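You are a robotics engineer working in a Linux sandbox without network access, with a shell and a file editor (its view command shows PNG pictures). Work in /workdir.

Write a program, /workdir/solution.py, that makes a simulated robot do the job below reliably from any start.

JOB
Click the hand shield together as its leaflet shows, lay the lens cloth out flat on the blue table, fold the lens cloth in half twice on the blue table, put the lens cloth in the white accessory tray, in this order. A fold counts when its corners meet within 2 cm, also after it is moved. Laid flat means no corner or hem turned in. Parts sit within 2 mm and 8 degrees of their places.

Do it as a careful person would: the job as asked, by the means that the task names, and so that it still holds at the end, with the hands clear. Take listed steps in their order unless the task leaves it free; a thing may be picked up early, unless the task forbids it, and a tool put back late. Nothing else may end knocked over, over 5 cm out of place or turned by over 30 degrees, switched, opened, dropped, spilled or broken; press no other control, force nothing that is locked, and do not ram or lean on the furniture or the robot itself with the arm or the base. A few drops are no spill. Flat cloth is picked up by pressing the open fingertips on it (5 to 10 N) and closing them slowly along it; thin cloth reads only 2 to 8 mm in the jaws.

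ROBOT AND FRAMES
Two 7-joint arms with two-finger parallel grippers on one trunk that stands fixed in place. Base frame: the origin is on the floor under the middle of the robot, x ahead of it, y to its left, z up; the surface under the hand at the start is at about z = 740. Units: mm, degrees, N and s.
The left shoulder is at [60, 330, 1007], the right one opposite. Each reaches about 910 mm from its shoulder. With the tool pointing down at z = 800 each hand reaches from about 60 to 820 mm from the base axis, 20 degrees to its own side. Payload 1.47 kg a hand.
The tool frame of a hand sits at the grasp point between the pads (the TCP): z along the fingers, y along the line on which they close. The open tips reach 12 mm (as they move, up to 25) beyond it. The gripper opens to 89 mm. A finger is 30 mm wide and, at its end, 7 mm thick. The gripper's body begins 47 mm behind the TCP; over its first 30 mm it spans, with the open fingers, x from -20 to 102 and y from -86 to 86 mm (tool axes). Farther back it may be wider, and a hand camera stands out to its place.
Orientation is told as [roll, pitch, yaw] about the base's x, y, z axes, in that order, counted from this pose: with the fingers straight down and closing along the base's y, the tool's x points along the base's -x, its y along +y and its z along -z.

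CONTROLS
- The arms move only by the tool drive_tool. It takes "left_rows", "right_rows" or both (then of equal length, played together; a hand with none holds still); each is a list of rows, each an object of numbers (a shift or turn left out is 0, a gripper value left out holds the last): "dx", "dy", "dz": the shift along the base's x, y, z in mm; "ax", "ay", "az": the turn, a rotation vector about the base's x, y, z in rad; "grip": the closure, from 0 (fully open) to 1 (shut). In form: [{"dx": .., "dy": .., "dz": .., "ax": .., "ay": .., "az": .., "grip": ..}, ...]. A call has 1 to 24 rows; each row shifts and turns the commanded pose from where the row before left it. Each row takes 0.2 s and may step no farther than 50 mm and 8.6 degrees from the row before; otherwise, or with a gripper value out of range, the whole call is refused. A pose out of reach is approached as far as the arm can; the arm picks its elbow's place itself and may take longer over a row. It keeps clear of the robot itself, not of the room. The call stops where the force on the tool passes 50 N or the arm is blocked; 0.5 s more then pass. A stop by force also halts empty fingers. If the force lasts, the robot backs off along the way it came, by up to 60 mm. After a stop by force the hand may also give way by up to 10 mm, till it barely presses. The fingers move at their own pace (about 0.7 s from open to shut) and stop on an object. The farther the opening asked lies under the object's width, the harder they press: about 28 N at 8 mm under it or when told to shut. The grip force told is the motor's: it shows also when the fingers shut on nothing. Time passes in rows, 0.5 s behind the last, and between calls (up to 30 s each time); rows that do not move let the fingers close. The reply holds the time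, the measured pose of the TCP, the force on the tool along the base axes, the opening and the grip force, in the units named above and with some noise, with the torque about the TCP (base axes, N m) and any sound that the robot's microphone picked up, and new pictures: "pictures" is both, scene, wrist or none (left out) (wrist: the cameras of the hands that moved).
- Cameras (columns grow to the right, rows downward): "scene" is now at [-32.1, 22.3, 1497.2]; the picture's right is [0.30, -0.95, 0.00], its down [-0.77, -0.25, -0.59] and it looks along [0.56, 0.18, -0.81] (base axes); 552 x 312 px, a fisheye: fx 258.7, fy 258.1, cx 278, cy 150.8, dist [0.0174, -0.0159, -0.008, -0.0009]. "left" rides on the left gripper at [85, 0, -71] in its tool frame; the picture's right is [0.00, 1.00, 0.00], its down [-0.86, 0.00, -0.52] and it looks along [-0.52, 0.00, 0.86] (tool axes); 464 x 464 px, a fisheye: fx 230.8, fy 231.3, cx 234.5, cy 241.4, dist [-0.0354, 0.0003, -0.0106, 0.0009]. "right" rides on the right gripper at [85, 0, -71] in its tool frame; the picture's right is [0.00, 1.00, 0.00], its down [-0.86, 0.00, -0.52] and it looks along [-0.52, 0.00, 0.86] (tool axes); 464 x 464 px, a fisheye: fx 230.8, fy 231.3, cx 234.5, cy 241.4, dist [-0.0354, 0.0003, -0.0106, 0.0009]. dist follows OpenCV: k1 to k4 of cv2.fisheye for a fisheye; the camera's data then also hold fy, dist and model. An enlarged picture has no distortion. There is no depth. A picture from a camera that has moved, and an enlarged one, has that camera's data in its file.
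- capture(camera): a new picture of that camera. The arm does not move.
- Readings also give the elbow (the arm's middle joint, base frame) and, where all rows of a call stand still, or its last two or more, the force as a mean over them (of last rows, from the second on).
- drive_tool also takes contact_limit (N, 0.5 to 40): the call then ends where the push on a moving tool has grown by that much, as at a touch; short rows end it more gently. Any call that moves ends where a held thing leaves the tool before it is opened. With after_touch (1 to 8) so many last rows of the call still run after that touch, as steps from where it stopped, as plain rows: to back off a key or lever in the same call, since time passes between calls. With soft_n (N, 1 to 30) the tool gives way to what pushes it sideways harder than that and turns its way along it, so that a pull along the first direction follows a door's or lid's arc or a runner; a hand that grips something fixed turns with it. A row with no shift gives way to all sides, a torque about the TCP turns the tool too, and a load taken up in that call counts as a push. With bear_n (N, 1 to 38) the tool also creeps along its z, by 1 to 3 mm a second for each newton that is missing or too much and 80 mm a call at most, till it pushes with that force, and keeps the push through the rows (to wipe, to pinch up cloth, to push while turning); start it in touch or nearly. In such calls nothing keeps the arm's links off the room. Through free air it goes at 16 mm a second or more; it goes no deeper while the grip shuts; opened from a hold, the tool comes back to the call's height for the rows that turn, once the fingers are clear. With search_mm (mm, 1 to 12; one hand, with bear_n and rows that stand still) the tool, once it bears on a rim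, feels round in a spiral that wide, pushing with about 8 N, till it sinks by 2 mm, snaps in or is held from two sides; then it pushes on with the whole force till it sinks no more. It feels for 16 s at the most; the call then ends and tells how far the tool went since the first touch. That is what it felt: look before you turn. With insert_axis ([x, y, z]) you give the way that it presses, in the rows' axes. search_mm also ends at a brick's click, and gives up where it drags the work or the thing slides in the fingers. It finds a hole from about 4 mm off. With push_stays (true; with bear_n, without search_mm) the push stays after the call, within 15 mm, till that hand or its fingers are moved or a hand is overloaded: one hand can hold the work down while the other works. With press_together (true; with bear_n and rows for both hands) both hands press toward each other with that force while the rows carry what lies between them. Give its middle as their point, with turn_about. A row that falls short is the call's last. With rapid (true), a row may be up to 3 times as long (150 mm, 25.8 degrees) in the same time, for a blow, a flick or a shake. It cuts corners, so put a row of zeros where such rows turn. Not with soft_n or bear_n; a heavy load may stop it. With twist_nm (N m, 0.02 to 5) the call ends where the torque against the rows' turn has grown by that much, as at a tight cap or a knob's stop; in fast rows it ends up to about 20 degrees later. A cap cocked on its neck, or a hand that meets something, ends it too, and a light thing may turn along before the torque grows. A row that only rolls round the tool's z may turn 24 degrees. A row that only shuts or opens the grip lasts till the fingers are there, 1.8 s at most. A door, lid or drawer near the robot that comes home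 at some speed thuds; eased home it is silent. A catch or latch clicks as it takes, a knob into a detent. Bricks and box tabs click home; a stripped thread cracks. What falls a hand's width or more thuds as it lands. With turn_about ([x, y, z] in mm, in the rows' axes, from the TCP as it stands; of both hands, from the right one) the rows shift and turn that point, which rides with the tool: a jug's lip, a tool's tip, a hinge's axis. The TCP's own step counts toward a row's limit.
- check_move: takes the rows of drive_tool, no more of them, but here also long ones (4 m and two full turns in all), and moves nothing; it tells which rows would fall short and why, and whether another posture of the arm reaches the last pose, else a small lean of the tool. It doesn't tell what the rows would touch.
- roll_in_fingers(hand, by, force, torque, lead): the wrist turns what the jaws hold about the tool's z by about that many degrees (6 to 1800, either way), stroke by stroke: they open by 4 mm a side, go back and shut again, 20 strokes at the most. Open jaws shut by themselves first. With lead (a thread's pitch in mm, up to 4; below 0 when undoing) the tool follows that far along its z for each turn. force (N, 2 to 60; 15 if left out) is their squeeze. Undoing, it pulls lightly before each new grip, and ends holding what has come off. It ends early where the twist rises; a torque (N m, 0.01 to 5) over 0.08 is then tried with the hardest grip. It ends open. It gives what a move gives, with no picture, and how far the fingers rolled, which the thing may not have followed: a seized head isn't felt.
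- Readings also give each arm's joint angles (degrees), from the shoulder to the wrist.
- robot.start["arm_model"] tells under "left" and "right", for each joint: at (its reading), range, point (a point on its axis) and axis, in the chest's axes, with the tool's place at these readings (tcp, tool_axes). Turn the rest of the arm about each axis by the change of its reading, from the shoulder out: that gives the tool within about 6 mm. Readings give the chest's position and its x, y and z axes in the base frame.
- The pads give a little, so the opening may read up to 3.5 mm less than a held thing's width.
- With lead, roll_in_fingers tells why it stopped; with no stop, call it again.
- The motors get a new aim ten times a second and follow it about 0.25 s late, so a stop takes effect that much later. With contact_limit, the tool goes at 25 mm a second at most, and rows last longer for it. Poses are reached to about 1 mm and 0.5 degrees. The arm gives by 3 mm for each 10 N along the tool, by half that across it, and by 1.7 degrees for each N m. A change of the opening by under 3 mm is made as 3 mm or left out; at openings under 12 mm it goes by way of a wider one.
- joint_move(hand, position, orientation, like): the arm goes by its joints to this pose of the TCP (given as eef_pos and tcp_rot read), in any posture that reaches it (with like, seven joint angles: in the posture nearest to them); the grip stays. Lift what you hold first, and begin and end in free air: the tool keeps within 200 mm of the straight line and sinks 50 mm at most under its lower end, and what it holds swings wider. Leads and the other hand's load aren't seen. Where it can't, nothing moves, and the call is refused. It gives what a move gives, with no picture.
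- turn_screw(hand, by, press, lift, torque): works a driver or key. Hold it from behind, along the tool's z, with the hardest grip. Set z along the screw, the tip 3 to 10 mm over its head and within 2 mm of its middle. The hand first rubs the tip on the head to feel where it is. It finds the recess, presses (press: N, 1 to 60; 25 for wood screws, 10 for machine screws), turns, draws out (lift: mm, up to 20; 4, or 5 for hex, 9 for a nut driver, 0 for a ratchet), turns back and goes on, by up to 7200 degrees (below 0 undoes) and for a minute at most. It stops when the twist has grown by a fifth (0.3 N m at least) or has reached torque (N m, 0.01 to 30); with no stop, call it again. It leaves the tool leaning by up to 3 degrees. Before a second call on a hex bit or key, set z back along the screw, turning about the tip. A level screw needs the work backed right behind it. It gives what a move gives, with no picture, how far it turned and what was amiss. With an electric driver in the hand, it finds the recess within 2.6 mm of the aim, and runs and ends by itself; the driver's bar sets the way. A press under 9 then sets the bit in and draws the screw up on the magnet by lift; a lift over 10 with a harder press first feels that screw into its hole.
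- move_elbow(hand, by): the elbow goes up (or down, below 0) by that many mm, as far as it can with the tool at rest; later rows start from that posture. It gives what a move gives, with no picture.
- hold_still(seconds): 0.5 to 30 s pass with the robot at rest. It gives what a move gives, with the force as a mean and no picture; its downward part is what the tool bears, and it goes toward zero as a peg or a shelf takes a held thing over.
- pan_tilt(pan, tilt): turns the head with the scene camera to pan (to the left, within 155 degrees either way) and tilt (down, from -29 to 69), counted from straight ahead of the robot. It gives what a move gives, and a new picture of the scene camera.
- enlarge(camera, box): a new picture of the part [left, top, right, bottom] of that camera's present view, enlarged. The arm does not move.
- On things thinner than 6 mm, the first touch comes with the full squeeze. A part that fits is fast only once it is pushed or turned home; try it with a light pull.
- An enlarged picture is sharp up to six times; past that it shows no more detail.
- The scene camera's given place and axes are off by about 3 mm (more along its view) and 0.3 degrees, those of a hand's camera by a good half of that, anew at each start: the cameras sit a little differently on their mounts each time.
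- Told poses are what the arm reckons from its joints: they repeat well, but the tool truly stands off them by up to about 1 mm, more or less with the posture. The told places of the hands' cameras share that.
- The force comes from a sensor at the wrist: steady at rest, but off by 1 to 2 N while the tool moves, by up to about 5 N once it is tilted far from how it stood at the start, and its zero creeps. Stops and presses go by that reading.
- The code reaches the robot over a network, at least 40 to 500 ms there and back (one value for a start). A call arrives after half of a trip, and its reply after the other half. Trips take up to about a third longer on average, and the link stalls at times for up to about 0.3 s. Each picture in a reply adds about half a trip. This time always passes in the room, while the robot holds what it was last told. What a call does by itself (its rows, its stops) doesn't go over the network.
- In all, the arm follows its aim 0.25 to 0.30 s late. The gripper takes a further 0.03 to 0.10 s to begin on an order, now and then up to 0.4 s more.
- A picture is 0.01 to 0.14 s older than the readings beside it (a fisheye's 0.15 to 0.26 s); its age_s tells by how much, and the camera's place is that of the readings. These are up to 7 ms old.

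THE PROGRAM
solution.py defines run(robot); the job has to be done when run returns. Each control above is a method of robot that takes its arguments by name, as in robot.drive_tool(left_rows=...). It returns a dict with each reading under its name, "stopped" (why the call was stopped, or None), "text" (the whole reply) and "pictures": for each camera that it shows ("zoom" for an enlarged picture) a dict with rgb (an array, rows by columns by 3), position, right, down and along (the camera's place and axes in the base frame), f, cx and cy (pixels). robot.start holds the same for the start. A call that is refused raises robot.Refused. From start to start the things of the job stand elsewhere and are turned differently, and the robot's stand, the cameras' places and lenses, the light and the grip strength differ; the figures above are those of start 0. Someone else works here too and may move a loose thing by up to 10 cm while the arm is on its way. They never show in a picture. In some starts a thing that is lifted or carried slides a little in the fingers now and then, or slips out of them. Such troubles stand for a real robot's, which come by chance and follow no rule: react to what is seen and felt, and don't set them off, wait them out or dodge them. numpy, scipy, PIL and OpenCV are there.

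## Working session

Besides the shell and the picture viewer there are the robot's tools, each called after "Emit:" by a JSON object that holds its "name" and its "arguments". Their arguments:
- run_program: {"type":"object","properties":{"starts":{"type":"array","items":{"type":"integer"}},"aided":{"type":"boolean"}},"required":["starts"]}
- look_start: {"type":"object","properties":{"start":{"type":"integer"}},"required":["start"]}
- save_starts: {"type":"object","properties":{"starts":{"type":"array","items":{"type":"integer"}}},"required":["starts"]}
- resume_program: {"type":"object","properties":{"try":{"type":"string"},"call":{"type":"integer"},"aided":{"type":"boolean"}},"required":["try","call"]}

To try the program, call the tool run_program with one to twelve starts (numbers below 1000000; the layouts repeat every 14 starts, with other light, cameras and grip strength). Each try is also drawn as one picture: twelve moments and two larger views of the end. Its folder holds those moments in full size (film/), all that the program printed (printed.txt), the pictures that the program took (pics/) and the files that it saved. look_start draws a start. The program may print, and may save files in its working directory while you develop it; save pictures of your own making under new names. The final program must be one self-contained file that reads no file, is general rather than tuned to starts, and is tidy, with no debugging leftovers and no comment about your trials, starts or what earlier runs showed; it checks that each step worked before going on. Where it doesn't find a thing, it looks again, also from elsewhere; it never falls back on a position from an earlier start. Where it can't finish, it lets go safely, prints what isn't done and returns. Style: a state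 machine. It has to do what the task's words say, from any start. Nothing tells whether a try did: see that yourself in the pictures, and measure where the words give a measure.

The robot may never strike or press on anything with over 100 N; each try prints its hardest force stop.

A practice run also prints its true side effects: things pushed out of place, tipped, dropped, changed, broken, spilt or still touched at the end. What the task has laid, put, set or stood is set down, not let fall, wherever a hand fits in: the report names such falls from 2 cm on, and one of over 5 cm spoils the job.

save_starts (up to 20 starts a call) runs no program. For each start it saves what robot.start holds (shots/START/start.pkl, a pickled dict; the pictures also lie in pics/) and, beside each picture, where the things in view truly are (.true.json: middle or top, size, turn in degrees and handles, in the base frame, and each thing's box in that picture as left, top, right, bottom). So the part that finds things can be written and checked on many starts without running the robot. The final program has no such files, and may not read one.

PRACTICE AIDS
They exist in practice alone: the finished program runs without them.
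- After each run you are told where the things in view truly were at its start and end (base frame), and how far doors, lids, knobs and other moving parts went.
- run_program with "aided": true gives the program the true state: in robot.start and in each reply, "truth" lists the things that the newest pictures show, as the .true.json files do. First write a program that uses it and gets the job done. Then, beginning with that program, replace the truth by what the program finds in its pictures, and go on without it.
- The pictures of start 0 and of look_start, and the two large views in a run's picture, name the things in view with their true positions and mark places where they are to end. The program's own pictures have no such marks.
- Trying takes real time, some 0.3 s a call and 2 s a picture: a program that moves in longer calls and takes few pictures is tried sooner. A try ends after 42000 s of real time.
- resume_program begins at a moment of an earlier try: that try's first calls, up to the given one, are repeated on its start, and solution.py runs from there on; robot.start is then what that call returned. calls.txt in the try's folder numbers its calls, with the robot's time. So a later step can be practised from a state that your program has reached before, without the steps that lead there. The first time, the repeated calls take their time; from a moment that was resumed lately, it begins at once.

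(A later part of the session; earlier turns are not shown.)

```bash
cd /workdir/dev; head -c 29000 cloth.py
```

```text
# ---------------------------------------------------------------- the lens cloth


class Cloth:
    """Spreading the lens cloth, folding it and drawing it into the tray."""

    def __init__(self, rig, zone, tray):
        self.rig, self.zone, self.tray, self.left, self.right = rig, zone, tray, rig.left, rig.right
        self.outward = azimuth(self.right, zone(60, 60))
        self.shape, self.corners, self.slack = None, None, 0

    # ---- looking

    def clear_right(self):
        """Take the right hand out of the picture and out of the left arm's way."""
        now, zone = stance_of(self.right), self.zone
        if now[1] > zone(0, -200)[1] or now[2] < TABLE + 200:
            follow({self.right: [shifted(now, dy=-25, dz=max(0, TABLE + 115 - now[2])), stance(zone(10, -150, 150), now[3], 15, 90)]})
            self.right.travel(*pose_at(self.right, stance(zone(10, -230, 250), 225)))

    def survey(self):
        """Find the cloth's outline from high up, and the rectangle that it fills, if there is one."""
        for u, v in ((170, 195), (130, 420), (120, 60)):
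            plan = Plan(look_over(self.left, self.zone(u, v), 350), self.zone(u, v), 235, TABLE + 2)
            with suppress(Trouble):
                self.shape = Shape(plan, (plan.y > self.zone(0, -25)[1]) & (plan.x > self.zone(-25, 0)[0]))
                if self.shape.area > 5000:
                    break
        else:
            raise Trouble("the cloth is not in sight")
        self.corners = None
        with suppress(Trouble):
            corners = self.shape.rectangle()
            if abs(self.shape.area / np.prod(measures(corners)[:2]) - 1) < 0.13:
                self.corners = corners

    def see(self, arm, point, half):
        """The cloth round a point, as this hand's camera shows it from nearby."""
        arm.drive(STILL[:1])
        close = half < 80
        plan = Plan(arm.look(square(point, half, TABLE) if close else None), point, half + 10, TABLE + 2, 0.5 if close else 1.0)
        free = (plan.y > self.zone(0, 3)[1]) & (plan.x > self.zone(-12, 0)[0]) & (self.tray.distance(np.dstack([plan.x, plan.y])) > 0)
        return Shape(plan, free if close else plan.y > self.zone(0, 3)[1], 20 if close else 6)

    def open_corner(self, in_tray):
        """Look closely at the corner of the folded cloth where its own four corners meet."""
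        floor, (near, far) = TABLE + 3 * in_tray, self.corners[[1, 3]]
        outward, axes = (unit(far - near), tool(180)) if in_tray else (unit(near - far), tool(270))
        tip = self.shape.extreme(outward)
        self.left.travel(at(tip + 70 * outward, floor + 150) - axes @ CAMERA_IN_TOOL, axes, 0)
        centre = tip - 20 * outward
        plan = Plan(self.left.look(square(centre, 34, floor)), centre, 34, floor + 3, 0.3)
        return OpenCorner(Shape(plan, glare=0.5 if in_tray else 20), outward)

    def fills(self, depths, widths, slack):
        """Whether the cloth fills a rectangle with sides in these ranges."""
        if self.corners is None:
            return False
        depth, width, _ = measures(self.corners)
        return depths[0] <= depth <= depths[1] and widths[0] <= width <= widths[1] and np.less(self.shape.misfit(self.corners), slack).all()

    @property
    def overhangs(self):
        return self.shape.outline[:, 0].min() < self.zone(-3, 0)[0]

    @property
    def spread_out(self):
        return self.shape.area > 0.5 * SIDE ** 2 and self.fills((170, 320), (215, 320), 50)

    @property
    def flat(self):
        slack = self.slack
        return self.fills((293 - slack, 305), (288 - slack, 303), (9 + slack, 7 + slack / 2, 7 + slack / 2)) and not self.overhangs

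    @property
    def halved(self):
        return self.fills((289, 304), (140, 154), (14, 10, 10))

    def quartered(self, in_tray=False):
        """Whether the cloth fills a square of half its side, and its four corners are seen to meet."""
        sides = (132, 155) if in_tray else (141, 157)
        return self.fills(sides, sides, (14, 8, 12)) and self.open_corner(in_tray).scatter < 14

    @property
    def side_turned_in(self):
        return not self.fills((225, 320), (280, 308), (30, 20, 20))

    @property
    def placed(self):
        """Whether the spread cloth lies where both hands can work on it."""
        corners = self.corners
        grasp = (corners[0] + corners[3]) / 2 + [0, 14] if self.flat else corners[0] + 16
        return (not self.overhangs and reaches(self.right, grasp) and abs(measures(corners)[2]) < 18
                and (corners > self.zone(0, 12)).all() and (corners < self.zone(350, 385)).all())

    @property
    def stowed(self):
        pic = self.tray.find()
        self.shape = Shape(Plan(pic, self.tray.pose.origin, 200, TABLE + 8), glare=2)
        self.corners = self.shape.rectangle()
        return self.tray.distance(self.shape.outline).max() < 0 and self.quartered(in_tray=True)

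    # ---- holding

    @property
    def span(self):
        return length(tip_of(self.left) - tip_of(self.right))

    def check_hold(self, arms):
        if not all(map(has_cloth, arms)):
            raise Slip("the cloth has slipped from the fingers")

    def both(self, pairs, speed=220.0):
        """Take the right and the left hand through pairs of stances."""
        follow({self.right: [pair[0] for pair in pairs], self.left: [pair[1] for pair in pairs]}, speed)

    def lifted(self, by):
        return [shifted(stance_of(arm), dz=by) for arm in (self.right, self.left)]

    def foothold(self, arm, shape, target, opening, yaw, lean):
        """The stance for a pinch near a target, with the fingers clear of the front edge, the board and the tray."""
        places = np.dstack([shape.plan.x, shape.plan.y])
        soles = np.array([places + side * (opening / 2 + 8) * heading(yaw + 90) for side in (-1, 0, 1)])
        soles = np.concatenate([soles, soles + 30 * np.sign(lean) * heading(yaw - 180)])
        rim = self.tray.distance(soles)
        room = (soles[:3, ..., 0].min(0) > self.zone(4, 0)[0]) & (soles[..., 1].min(0) > self.zone(0, 11)[1])
        room &= (rim.min(0) > 10) | (rim.max(0) < -14)
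        return footing(arm, shape.foothold(target, opening, yaw, lean, room), yaw, lean)

    def take_corners(self, goals):
        """Pinch corners after a closer look. Goals tell for each hand the corner, the way into the cloth, its yaw and its lean."""
        for opening in (41, 48, 56):
            follow({arm: [shifted(footing(arm, tip + 25 * inward, yaw, lean), dz=95)] for arm, (tip, inward, yaw, lean) in goals.items()},
                   opening=opening)
            places = {}
            for arm, (tip, inward, yaw, lean) in goals.items():
                shape = self.see(arm, tip + 15 * inward, 60)
                tip = shape.extreme(-inward, tip, 40)
                places[arm], goals[arm] = self.foothold(arm, shape, tip, opening, yaw, lean), (tip, shape.inward(tip), yaw, lean)
                if length(places[arm][:2] - tip_of(self.left if arm is self.right else self.right)[:2]) < 100:
                    raise Trouble("the corner lies too close to the other hand")
            goals = {arm: goals[arm] for arm in pinch(places, opening)}
            if not goals:
                return
        raise Trouble("the fingers have not caught the corner")

    def corner(self, way):
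        """The outline's corner toward a bearing, and the way into the cloth from there."""
        tip = self.shape.extreme(heading(way))
        return tip, self.shape.inward(tip)

    def set_down(self):
        """Bring what the hands hold over the table, let go of it and take the right hand away."""
        held = {arm: stance_of(arm) for arm in self.rig.arms if has_cloth(arm)}
        if self.left not in held and self.span < 220:
            follow({self.left: [shifted(stance_of(self.left), dy=220 - self.span, dz=20)]}, 120)
        if held:
            ahead = max(0, self.zone(270, 0)[0] - max(place[0] for place in held.values()))
            follow({arm: [shifted(place, dz=max(0, TABLE + 50 - place[2])), shifted(place, ahead, dz=TABLE + 48 - place[2])]
                    for arm, place in held.items()}, 170)
        low = [arm for arm in self.rig.arms if tip_of(arm)[2] < TABLE + 80]
        if low:
            let_go(low, 45)
        self.clear_right()

    # ---- spreading

    def pair(self, u, v, height, span, lean, yaws=(0, 180)):
        """The stances of the two hands with a hem between them along the front edge."""
        lean = min(lean, np.interp(self.zone.origin[0], [325, 365], [45, 27]))  # close to the trunk, it keeps the arms apart
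        return (stance(self.zone(u, v, height), 180 + self.outward + yaws[0], lean, self.outward),
                stance(self.zone(u, v + span, height), yaws[1]))

    def stretch(self):
        """Move the left hand away from the right until the hem between them is taut."""
        left = self.left
        self.check_hold(self.rig.arms)
        taut = left.move(left.aim + [0, max(262 - self.span, 1), 0], speed=60, contact_limit=3.0)["stopped"]
        return self.span - (6 if taut else 0)

    def comb(self, taut=True, yaws=(0, 180), far=290):
        """Hang the cloth beyond the front edge and draw it over that edge, which opens what is turned in."""
        span = np.clip(self.span - 8, 175, 255 if taut else 320)
        self.both([self.pair(20, 55, 290, span, 42, yaws), self.pair(-48, 55, 285, span, 45, yaws)])
        span = self.stretch() if taut else span
        self.both([self.pair(*step, span, lean, yaws) for *step, lean in ((-48, 50, 100, 42), (0, 45, 58, 30), (far, 40, 48, 25))], 170)
        self.check_hold(self.rig.arms)
        return span

    def loose_end(self, other, toward):
        """The stance for a pinch at the cloth's outermost end, at the one across from it, or at the one toward a bearing."""
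        shape, zone = self.shape, self.zone
        out = shape.outline - shape.middle
        reach = np.linalg.norm(out, axis=1) - np.maximum(shape.outline[:, 0] - zone(275, 0)[0], 0)
        if other:
            reach[out @ out[reach.argmax()] > 0] = 0
        tip = shape.outline[reach.argmax()] if toward is None else shape.extreme(heading(toward))
        if shape.area > 0.57 * SIDE ** 2:  # held at a corner, it would hang with two corners together
            tip = shape.extreme(across(unit(shape.middle - tip)), tip, 85)
        places = [self.foothold(self.left, shape, tip, 42, yaw, lean) for yaw in range(120, 300, 30) for lean in (8, -8)]
        return min(places, key=lambda place: length(place[:2] - tip) + max(0, place[0] + 105 * heading(place[3] - 180)[0] - zone(370, 0)[0]))

    def trail(self, other, toward):
        """Lift the cloth by a loose end and draw it over the front edge, so that a corner comes last."""
        left, zone, place = self.left, self.zone, self.loose_end(other, toward)
        follow({left: [shifted(place, dz=110)]}, opening=42)
        if pinch({left: place}, 42):
            raise Trouble("the fingers have not caught the cloth")
        follow({left: [shifted(place, dz=220)] + [stance(zone(*step), 180) for step in (
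            (0, 70, 400), (-60, 30, 380), (-60, 25, 140), (0, 25, 60), (195, 90, 60))]})
        self.check_hold([left])

    def take_tail(self):
        """Draw the trailing cloth on until its last corner lies on the table, and take that with the right hand."""
        left, right, zone = self.left, self.right, self.zone
        follow({right: [stance(zone(*step), 180 + self.outward, 35, self.outward) for step in ((-10, -100, 150), (0, 15, 115))]}, opening=45)
        for _ in range(7):
            shape = self.see(right, zone(80, 95), 120)
            tip = shape.outline[np.argmax(np.linalg.norm(shape.outline - tip_of(left)[:2], axis=1))]
            short = shape.outline[:, 0].min() < zone(14, 0)[0]
            if not short and tip[1] > zone(0, 30)[1]:
                break
            step = at(28 * heading(25 if short else 70), 36 if short else 0)
            follow({left: [shifted(stance_of(left), *step)]}, 120)
        self.check_hold([left])
        distance, height = length(tip - tip_of(left)[:2]), tip_of(left)[2] - TABLE
        if distance < 145 or distance + 0.75 * height < 235 or not reaches(right, tip + 18 * shape.inward(tip)):
            raise Trouble("no corner trails within reach")
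        self.take_corners({right: (tip, shape.inward(tip), 180 + self.outward, 25)})
        if right.opening > 2.65:
            raise Trouble("more than one corner trails")

    def take_next_corner(self):
        """Comb the cloth out, and change the left hand over to the corner that then trails."""
        self.both([self.lifted(50)])
        self.comb(taut=False)
        let_go([self.left], 45)
        self.survey()
        tip, inward = self.corner(-165)
        distance = length(tip - tip_of(self.right)[:2])
        if distance < 135:
            raise Trouble("the cloth is still doubled")
        if distance < 195:
            follow({self.right: [shifted(stance_of(self.right), dy=-10, dz=85)]})
        self.take_corners({self.left: (tip, inward, 180 + np.clip(bearing(inward), -60 if distance > 195 else 0, 45), 12)})
        follow({self.left: [shifted(stance_of(self.left), dy=max(0, 200 - distance), dz=30)]})

    def spread(self):
        """Comb the cloth out from two neighbouring corners and leave it on the table."""
        self.both([self.lifted(50)])
        self.comb()
        self.set_down()

    def lay_back(self, dab):
        """Lift the cloth by its near corners, lay it toward the robot and let them hang over the front edge.

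        With dab, the far hem is first laid down the other way round, which opens it where it is turned under.
        """
        slant, yaws = measures(self.corners)[2], (0, 135)
        self.take_corners({self.right: (*self.corner(slant - 135), 180 + self.outward, 20), self.left: (*self.corner(slant + 135), 135, 12)})
        span = self.span - 4
        self.both([self.lifted(40)])
        self.both([self.pair(150, 48, 220, span, 25, yaws), self.pair(235, 48, 315, span, 25, yaws)])
        span = self.stretch()
        if dab:
            self.both([self.pair(*step, span, 25, yaws) for step in ((90, 48, 310), (140, 48, 270), (250, 48, 140))], 150)
            self.rig.drive({self.left: STILL * 4})
        self.both([self.pair(275, 48, 315, span, 25, yaws)])
        self.both([self.pair(*step, span, lean, yaws) for *step, lean in ((220, 48, 280, 25), (0, 52, 58, 33), (-48, 52, 14, 38))], 150)
        self.rig.drive({arm: arm.rows(opening=45) + STILL[:1] + arm.rows(arm.aim + [-8, 0, 90]) for arm in self.rig.arms})
        self.clear_right()

    def turn_round(self):
        """Lift the cloth by its right side and comb it out from there, which turns it by a quarter."""
        slant = measures(self.corners)[2]
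        self.take_corners({self.right: (*self.corner(slant - 135), 170 + self.outward, 20), self.left: (*self.corner(slant - 45), 135, 12)})
        span = self.span - 12
        right = stance(self.zone(30, 50, 250), 190 + self.outward, 40, self.outward)
        self.both([self.lifted(120), (right, stance(right[:3] + at(span * heading(45), 0), 180))])
        self.comb(yaws=(15, 225), far=285)
        self.set_down()

    def slide(self):
        """Slide the spread cloth to the middle of the zone, drawing it on the line that also turns it straight."""
        depth, width, slant = measures(self.corners)
        axes, centre = np.array([heading(slant), heading(slant + 90)]), self.corners.mean(0)
        hidden = max(0, SIDE - 6 - depth) if self.overhangs else 0
        shift = self.zone(22 + depth / 2 + hidden, 36 + width / 2) - centre
        moment = -math.radians(slant) * (0.38 * SIDE) ** 2
        if length(shift) < abs(moment) / 190:
            shift = abs(moment) / 190 * unit(shift + [10, 0])
        line = centre + np.clip(moment / length(shift), -95, 95) * across(unit(shift)) + np.arange(200.0)[:, None] * unit(shift)
        beyond = np.maximum(np.abs((line - centre) @ axes.T) - [depth / 2 - 28, width / 2 - 50], 0).sum(1)
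        contact = line[np.flatnonzero(beyond <= beyond.min())[-1]]
        contact = np.maximum(contact, self.zone(22, 60))
        rub(self.left, stance(at(contact, TABLE), 180 + slant), shift + math.radians(slant) * across(contact - centre), -slant)

    # ---- folding

    def crease(self, grip, u, v, height, way=90.0, pitch=90.0, roll=0.0):
        """The stances of the two hands that hold a crease from this point of the zone along a bearing."""
        span, pitches = grip
        return [stance_from(at(self.zone(u, v) + far * heading(way), TABLE + height + 14 * math.sin(math.radians(abs(lean)))),
                            turn(at(heading(way), 0), roll) @ tool(way + 180, lean, way), way + 180)
                for far, lean in ((0, min(pitch, pitches[0])), (span, pitches[1]))]

    def hang(self, way, v):
        """Lift the crease and draw the two halves over the front edge. Tells the hands' distance and their leans."""
        held = self.lifted(0)
        grip = length(held[1][:2] - held[0][:2]) - 2, [place[4:] @ heading(way) for place in held]
        self.both([self.lifted(135), self.crease(grip, 60, v, 160), self.crease(grip, -48, v, 155)], 140)
        self.check_hold(self.rig.arms)
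        self.both([self.crease(grip, -48, v, 85), self.crease(grip, 15, v, 68)], 110)
        return grip

    def fold_once(self):
        """Lift the cloth by both ends of its middle line, lay the halves on each other and swing them round to the board."""
        right, left = self.right, self.left
        a, b = self.shape.middles(self.corners)
        line, way = unit(b - a), bearing(b - a)
        places = {right: footing(right, a + 14 * line, way + 180, 30), left: footing(left, b - 8 * line, way + 180, -12)}
        follow({arm: [shifted(place, dz=110)] for arm, place in places.items()})
        if pinch(places, 40):
            raise Trouble("the fingers have not caught the cloth")
        grip = self.hang(way, 95)
        self.both([self.crease(grip, *step) for step in (
            (55, 95, 45, 84), (70, 95, 28, 70), (72, 95, 20, 55, 40), (68, 90, 16, 42, 36, 10),
            (66, 83, 14, 30, 30, 18), (66, 70, 12, 17, 20, 22), (56, 60, 11, 10, 15, 22), (44, 48, 10, 7, 12, 22))], 130)
        let_go(self.rig.arms)
        self.clear_right()

    def fold_again(self, opening=76):
        """The same with the strip, which is laid straight ahead. It takes a wide grasp to catch both of its layers."""
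        right, left = self.right, self.left
        a, b = self.shape.middles(self.corners)
        line, way = unit(b - a), bearing(b - a)
        places = {right: footing(right, a + max(14, self.zone(0, 60)[1] - a[1]) * line, way + 180, 47),
                  left: footing(left, b - 9 * line, way + 180, -12)}
        follow({arm: [shifted(place, dz=110)] for arm, place in places.items()}, opening=opening)
        if pinch(places, opening):
            raise Trouble("the fingers have not caught the cloth")
        grip = self.hang(way, 55)
        self.both([self.crease(grip, 130, 55, 26), self.crease(grip, 178, 55, 11)], 110)
        let_go(self.rig.arms)
        self.clear_right()

    def stow(self):
        """Draw the folded cloth by its closed corner, which ties all layers, round to the tray and in along its diagonal."""
        left, zone, tray = self.left, self.zone, self.tray.pose
        way = bearing(self.corners[3] - self.corners[1])
        place = footing(left, self.corners[3] - 27 * heading(way), way + 180, -6)
        left.travel(*pose_at(left, shifted(place, dz=90)))
        if pinch({left: place}, 46):
            raise Trouble("the fingers have not caught the cloth")
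        entry = heading(tray.yaw + 135)
        start, end = place[:2], tray.origin[:2] + 58 * entry
        knots = np.array([start, start + 95 * heading(way + 50), zone(305, 150), zone(305, 290), end - 250 * entry, end])
        points = interpolate.BSpline([0, 0, 0, 0, 0.35, 0.6, 1, 1, 1, 1], knots, 3)(np.linspace(0, 1, 33))
        path = []
        for before, point in zip(points, points[1:]):
            way += math.degrees(length(point - before) / 121 * math.sin(math.radians(bearing(point - before) - way)))
            height = np.interp(length(point - end), [0, 110, 190, 260, 330], [18, 36, 50, 50, 24])
            path.append(stance(at(point, TABLE + height), way + 180, 6, way + 180))
        follow({left: path}, 160)
        self.check_hold([left])
        press({left: [{}, {}, {"grip": grip_for(50)}, {}]}, 3)
        left.move(left.aim + 80 * UP)
```

```bash
cd /workdir/dev; cat top.py; echo ------; cat e31.py; echo -----; cat res.py; echo ----; cat e29.py
```

```text
# ---------------------------------------------------------------- the job

SHIELD_STATES = "PREPARE SURVEY_BOARD FIND_PART STAND_GRIP_UP PICK_PART LINE_UP SEAT_PART CHECK_PART CLEAR_HANDS".split()
CLOTH_STATES = "JUDGE_CLOTH SPREAD_CLOTH LAY_BACK TURN_CLOTH SLIDE_CLOTH FOLD_ONCE FOLD_AGAIN STOW_CLOTH FREE_CLOTH".split()
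State = Enum("State", SHIELD_STATES + ["MAKE_ROOM"] + CLOTH_STATES + ["RETURN_TRAY", "WITHDRAW", "DONE"])
CLOTH_STEPS = ("lay the lens cloth out flat", "fold it in half", "fold it in half again", "put it in the tray")
PATIENCE = 4000.0


class Job:
    """The state machine. Each state is the method of its name, which gives the next state or raises a Trouble."""

    def __init__(self, robot):
        self.rig = Rig(robot)
        self.shield = self.tray = self.cloth = None
        self.troubles = Counter()
        self.tries = self.rounds = self.slides = self.cloth_steps = 0
        self.passes, self.loose_corners = [], None

    def run(self):
        state = State.PREPARE
        while state is not State.DONE:
            try:
                state = getattr(self, state.name.lower())()
            except (Trouble, self.rig.robot.Refused) as trouble:
                print(f"{state.name}: {trouble}")
                self.troubles[state] += 1
                state = self.recover(state)
        undone = self.undone()
        print("Not done: " + "; ".join(undone) if undone else "The job is done.")

    def recover(self, state):
        """The state that follows a trouble."""
        if state.name in SHIELD_STATES:
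            if self.troubles.total() > 30:
                return State.WITHDRAW
            if state is State.PREPARE:
                return state
            again = state in (State.LINE_UP, State.SEAT_PART) and self.shield.holding and not self.rig.snapped
            return State.LINE_UP if again and self.tries < 3 else State.CLEAR_HANDS
        if state.name in CLOTH_STATES:
            lost = max(self.troubles[State.JUDGE_CLOTH], self.troubles[State.FREE_CLOTH]) > 5
            return State.RETURN_TRAY if lost else State.FREE_CLOTH
        if self.troubles[state] < 3:
            return state
        return {State.MAKE_ROOM: State.RETURN_TRAY, State.RETURN_TRAY: State.WITHDRAW, State.WITHDRAW: State.DONE}[state]

    def undone(self):
        steps = [f"put in the {part.model.name}" for part in (self.shield.todo if self.shield else PARTS)]
        steps += CLOTH_STEPS[self.cloth_steps:]
        if self.tray and self.tray.home and not self.tray.stands_at(self.tray.home):
            steps.append("put the tray back")
        return steps

    # ---- the hand shield

    def prepare(self):
        for arm in self.rig.arms:
            calibrate(arm)
        self.shield = Shield(self.rig)
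        self.shield.helper.park()
        return State.SURVEY_BOARD

    def survey_board(self):
        if self.troubles.total() >= 22:
            return State.WITHDRAW
        self.shield.survey()
        self.shield.check()
        return self.next_part()

    def next_part(self):
        return State.FIND_PART if self.shield.todo else State.MAKE_ROOM

    def find_part(self):
        self.shield.find()
        return State.STAND_GRIP_UP if self.shield.part.model is GRIP and self.shield.found.tilt > 45 else State.PICK_PART

    def stand_grip_up(self):
        self.shield.stand_up()
        return State.SURVEY_BOARD

    def pick_part(self):
        self.tries = 0
        return State.SEAT_PART if self.shield.pick() else State.LINE_UP

    def line_up(self):
        tries, self.tries = self.tries, 3
        if not self.shield.size_up():
            raise Trouble("the part has slid in the fingers")
        self.shield.line_up()
        self.tries = tries + 1
        self.shield.enter()
        return State.SEAT_PART

    def seat_part(self):
        self.shield.seat()
        return State.CHECK_PART

    def check_part(self):
        if not self.shield.check():
            raise Trouble("the part does not sit in its place")
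        return self.next_part()

    def clear_hands(self):
        shield = self.shield
        for arm in (shield.arm, shield.helper):
            if arm.loaded and not self.rig.snapped and not (arm is shield.arm and shield.helper.loaded):
                shield.put_back(arm)
            elif arm.position[2] < 1000:
                shield.let_go(arm)
            if arm is shield.helper or shield.helper.loaded:
                arm.park()
        return State.SURVEY_BOARD

    # ---- the lens cloth

    def make_room(self):
        rig = self.rig
        rig.right.park()
        if self.cloth is None:
            zone = Zone(rig.left, self.shield.outline)
            self.tray = Tray(rig, zone)
            self.cloth = Cloth(rig, zone, self.tray)
        self.tray.slide_to(self.tray.aside)
        return State.JUDGE_CLOTH

    def judge_cloth(self):
        """Look at the cloth and choose what brings it nearer to lying flat."""
        cloth, self.cloth_steps = self.cloth, 0
        if self.rig.last["t"] > PATIENCE:
            return State.RETURN_TRAY
        cloth.survey()
        cloth.slack = min(len(self.passes), 4)
        self.troubles[State.JUDGE_CLOTH] = self.troubles[State.FREE_CLOTH] = 0
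        if cloth.spread_out and not cloth.placed and self.slides < 4:
            return State.SLIDE_CLOTH
        self.slides = 0
        if cloth.flat:
            self.cloth_steps = 1
            return State.FOLD_ONCE
        if not cloth.spread_out or len(self.passes) >= 6:
            return State.SPREAD_CLOTH
        laid = [State.LAY_BACK] * (1 if cloth.side_turned_in else 2)
        return State.TURN_CLOTH if self.passes[-len(laid):] == laid else State.LAY_BACK

    def spread_cloth(self):
        toward, self.loose_corners = self.loose_corners, None
        self.rounds, self.passes = self.rounds + 1, []
        self.cloth.trail(self.rounds % 2 == 0, toward)
        self.cloth.take_tail()
        self.cloth.take_next_corner()
        self.cloth.spread()
        return State.JUDGE_CLOTH

    def lay_back(self):
        self.passes.append(State.LAY_BACK)
        self.cloth.lay_back(dab=self.passes[-2:] == 2 * [State.LAY_BACK])
        return State.JUDGE_CLOTH

    def turn_cloth(self):
        self.passes.append(State.TURN_CLOTH)
        self.cloth.turn_round()
        return State.JUDGE_CLOTH

    def slide_cloth(self):
        self.slides += 1
        self.cloth.slide()
        return State.JUDGE_CLOTH

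    def fold_once(self):
        self.passes = []
        self.cloth.fold_once()
        self.loose_corners = 135
        self.cloth.survey()
        if not self.cloth.halved:
            raise Trouble("the halves do not lie on each other")
        self.cloth_steps = 2
        return State.FOLD_AGAIN

    def fold_again(self):
        self.cloth.fold_again()
        self.tray.slide_to(self.tray.aside)
        self.cloth.survey()
        if not self.cloth.quartered():
            raise Trouble("the quarters do not lie on each other")
        self.cloth_steps = 3
        return State.STOW_CLOTH

    def stow_cloth(self):
        self.cloth.stow()
        self.loose_corners = -45
        if not self.cloth.stowed:
            raise Trouble("the cloth does not lie folded in the tray")
        self.cloth_steps = 4
        return State.RETURN_TRAY

    def free_cloth(self):
        self.cloth.set_down()
        return State.JUDGE_CLOTH

    def return_tray(self):
        if self.tray and self.tray.home:
            self.tray.slide_to(self.tray.home)
        return State.WITHDRAW

    def withdraw(self):
        for arm in self.rig.arms:
            if arm.position[2] < TABLE + 120:
                arm.drive(arm.rows(opening=min(arm.opening + 12, 88)) + arm.rows(arm.aim + 90 * UP))
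            arm.park()
        return State.DONE


def run(robot):
    Job(robot).run()
------
import os
def scene(lab, point, half=90, h=60):
    rig = lab.rig; pic = SEEN.get('scene') or rig.capture('scene'); SEEN['scene'] = pic
    rig.enlarge('scene', box_round(pic, np.r_[square(point, half, TABLE), square(point, half, TABLE + h)]))
def overhang(lab, hem=-37, force=8):
    cloth, rig = lab.cloth, lab.rig; R, L = rig.right, rig.left; zone = cloth.zone; c = cloth.corners
    near = (c[0] + c[1]) / 2; shift = zone(hem, 0)[0] - near[0] - 2
    slant = measures(c)[2]; place = footing(L, near + (-hem + 2) * heading(slant), 180 + slant, 12)
    follow({L: [shifted(place, dz=90)]}, opening=76); settle({L: place}, 76); press_evenly([L], force)
    with suppress(Slip):
        press({L: L.rows(L.aim + [shift, 0, 0], turn(UP, -slant) @ L.aim_axes, speed=60) + [{}]}, force); L.move(L.aim + 15 * UP)
    L.sync(); L.move(L.aim + 60 * UP); lab.say('overhang')
    v = place[1] + np.array([-0.5, 0.5]) * measures(c)[1]
    return v
def jaw(side, point, opening, lean, tilt):
    axes = turn([0, 1, 0], -tilt * (side > 0)) @ tool(180, lean - 4 * (side < 0), 180 + 90 * side)
    down = axes[:, 1] * -np.sign(axes[2, 1])
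    return stance_from(np.asarray(point) - opening / 2 * down + shortening(opening) * axes[:, 2], axes, 180)
def faces(lab, v, lean=45, tilt=22, w=64, depth=15, u=-26, h=-2, low=-40, scoop=4, shots=True):
    cloth, rig = lab.cloth, lab.rig; R, L = rig.right, rig.left; zone = cloth.zone
    def under(depth, opening, z, du=0): return [jaw(s, [zone(u + du - 2 * (s < 0), 0)[0], y - s * depth, TABLE + z * (1 if s > 0 else 0.8)], opening, lean, tilt) for s, y in zip((-1, 1), v)]
    def go(pairs, speed, opening=None): follow({R: [p[0] for p in pairs], L: [p[1] for p in pairs]}, speed, opening)
    def look():
        if shots:
            L.drive(STILL[:1]); p = np.array([zone(u, 0)[0], v[1]]); L.look(np.r_[square(p, 30, TABLE - 25), square(p, 25, TABLE + 15)])
    go([under(-60, w, 90, -10), under(-45, w, 10, -6)], 220, w); go([under(-14, w, low)], 120); lab.say('out', R.force, L.force); look()
    go([under(depth, w, low)], 60); lab.say('in', R.force, L.force); look()
    plan = {R: [], L: []}
    for o, z, du in zip(np.linspace(w, 14, 6)[1:], np.linspace(low, h, 6)[1:], scoop * np.array([-.4, -.8, -1, -.6, 0])):
        for arm, p in zip((R, L), under(depth, o, z, du)): plan[arm] += arm.rows(*pose_at(arm, p), o, count=1)
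    rig.drive({arm: rows + [{}] for arm, rows in plan.items()}); lab.say('up', R.force, L.force); look()
    shut([R, L]); lab.say('shut', R.opening, L.opening); look()
    return [tip_of(arm)[1] for arm in (R, L)]
def slay(lab, v, lean=45, shots=True, far=200, high=95, stub=13, end_tilt=10):
    cloth, rig = lab.cloth, lab.rig; R, L = rig.right, rig.left; zone = cloth.zone
    dv = zone(0, 62)[1] - v[0]
    def pair(u, h, tilt=0, s=dv): return [jaw(side, [zone(u, 0)[0], y + s, TABLE + h], 0, lean, tilt) for side, y in zip((-1, 1), v)]
    cloth.both([pair(-24, 40, 15, 0), pair(10, 170), pair(10, 275), pair(-55, 280)], 200); lab.say('hung', R.opening, L.opening)
    cloth.both([pair(-55, 130), pair(10, high), pair(far, high)], 150); k = lab.say('dragged')
    if shots: L.look()
    cloth.both([pair(far - 45, 112), pair(far - 100, 95)], 130); k = lab.say('turned')
    if shots: L.look(); R.look()
    e = 15 if k is None else k[[1, 3], 0].mean()
    cloth.both([pair(e + stub + 18, 45, end_tilt), pair(e + stub, 14, end_tilt)], 100); lab.say('laid', R.force, L.force)
    if shots: L.look()
    rig.drive({arm: arm.rows(arm.aim + 6 * UP, opening=18) + [{}] + arm.rows(arm.aim + [0, s * 40, 14], speed=80) + arm.rows(arm.aim + 60 * UP) for arm, s in ((R, -1), (L, 1))})
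    lab.say('packet', 'top', truth(rig.last, 'lens cloth')['top_z'] - 740)
    if shots: L.look(np.r_[square(cloth.zone(90, 120), 90, TABLE)])
def fold2(lab, shots=True, hem=-37, **k):
    v = overhang(lab, hem); v = faces(lab, v, shots=shots, **k); slay(lab, v, shots=shots)
def run(robot):
    lab = Lab(robot, '044_start148', [1, 0, 2, 3]); lab.cloth.survey(); lab.strip(); fold2(lab)
-----
# helpers for resumed runs
import json, re
def true_k(rig):
    t = truth(rig.last, 'lens cloth')
    return None if not t else np.array(t['own_corners'], float)
def resumed(robot, folder):
    global LOG_PARTS
    LOG_PARTS = False
    job = Job(robot); rig = job.rig; text = open('/workdir/runs/%s/log.txt' % folder).read()
    nums = lambda s: [float(x) for x in re.findall(r'-?[\d.]+', s)]
    for arm in rig.arms:
        v = nums(re.search('calib %s (.*)' % arm.name, text)[1]); arm.eye, arm.gains = CAMERA_IN_TOOL + v[:3], np.array(v[3:])
        arm.lens = rig.capture(arm.name)
    zone = Zone.__new__(Zone); zone.origin = SEEN['o'] = np.array(nums(re.search('zone (.*)', text)[1])); log('zone', zone.origin)
    job.tray = Tray(rig, zone); job.tray.pose = job.tray.aside; job.cloth = Cloth(rig, zone, job.tray)
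    return job
----
CAP = 1900
import json, random
def true_k(rig):
    t = truth(rig.last, 'lens cloth')
    return None if not t else np.array(t['own_corners'], float)
def note_k(job, tag, still=True, **more):
    rig = job.rig
    if still: rig.drive({rig.left: STILL[:1]})
    k = true_k(rig)
    if k is None: log('  K', tag, 'unseen'); return
    t = truth(rig.last, 'lens cloth')
    k = k[job.ids] - np.r_[job.cloth.zone.origin, 740]; c = job.cloth.corners
    rec = dict(tag=tag, t=rig.last['t'], pic=SEEN['n'], k=k.tolist(), rect=None if c is None else (c - job.cloth.zone.origin).tolist(), top=t['top_z'] - 740, open=t['lies_open'],
               misfit=None if c is None else [float(m) for m in job.cloth.shape.misfit(c)], **more)
    with open('fold.jsonl', 'a') as f: print(json.dumps(rec), file=f)
    log('  K', tag, k.round().astype(int).tolist(), 'all %.0f' % max(length(a - b) for a in k for b in k), more)
    return k
JOB = {}
_gather = gather
def gather(arms, opening):
    global press
    job = JOB['job']; note_k(job, 'down', False, o=opening)
    def spy(plan, force):
        _press(plan, force); note_k(job, 'gather', False, w=[a.opening for a in arms], g=[a.reading('grasp_force') for a in arms])
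    press = spy
    try: _gather(arms, opening)
    finally: press = _press
_quartered = Cloth.quartered
def _q(self, in_tray=False):
    job = JOB['job']; sides = (132, 155) if in_tray else (141, 157); fills = bool(self.fills(sides, sides, (14, 8, 12))); more = {}
    if self.fills((120, 175), (120, 175), 30):
        try:
            c = self.open_corner(in_tray); more = dict(scatter=round(float(c.scatter), 1), curl=round(float(c.curl), 1))
        except Trouble as e: more = dict(err=str(e))
    ok = fills and more.get('scatter', 99) < 14
    k = note_k(job, 'stowed' if in_tray else 'packet', fills=fills, ok=ok, **more)
    return ok or (not in_tray and k is not None and self.corners is not None and max(length(a - b) for a in k for b in k) < 28)
Cloth.quartered = _q
class Trial(Job):
    def fold_once(self):
        rig, cloth = self.rig, self.cloth; JOB['job'] = self
        rig.drive({rig.left: STILL[:1]}); k = true_k(rig); c = k[:, :2].mean(0)
        self.ids = [int(np.argmax((k[:, :2] - c) @ heading(a))) for a in (-135, 135, -45, 45)]  # top near, top far, low near, low far
        note_k(self, 'flat', False)
        try: return Job.fold_once(self)
        finally: note_k(self, 'strip', ok=bool(cloth.halved))
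    def fold_again(self):
        rig, cloth = self.rig, self.cloth; o = random.Random(os.getcwd() + str(rig.last['t'])).choice([71, 75, 79])
        cloth.fold_again = lambda: Cloth.fold_again(cloth, o)
        def hang(way, v):
            note_k(self, 'pinched', False, w=[a.opening for a in (rig.right, rig.left)], g=[a.reading('grasp_force') for a in (rig.right, rig.left)])
            r = Cloth.hang(cloth, way, v); note_k(self, 'hung', False, w=[a.opening for a in (rig.right, rig.left)]); return r
        cloth.hang = hang
        try: return Job.fold_again(self)
        finally: cloth.__dict__.pop('hang', None)
    def stow_cloth(self):
        Job.stow_cloth(self)
        return State.JUDGE_CLOTH if self.rig.last['t'] < CAP - 400 else State.RETURN_TRAY
    def spread_cloth(self):
        if self.rig.last['t'] > CAP - 230: return State.RETURN_TRAY
        return Job.spread_cloth(self)
def run(robot):
    global PATIENCE
    PATIENCE = CAP - 110
    Trial(robot).run()
```

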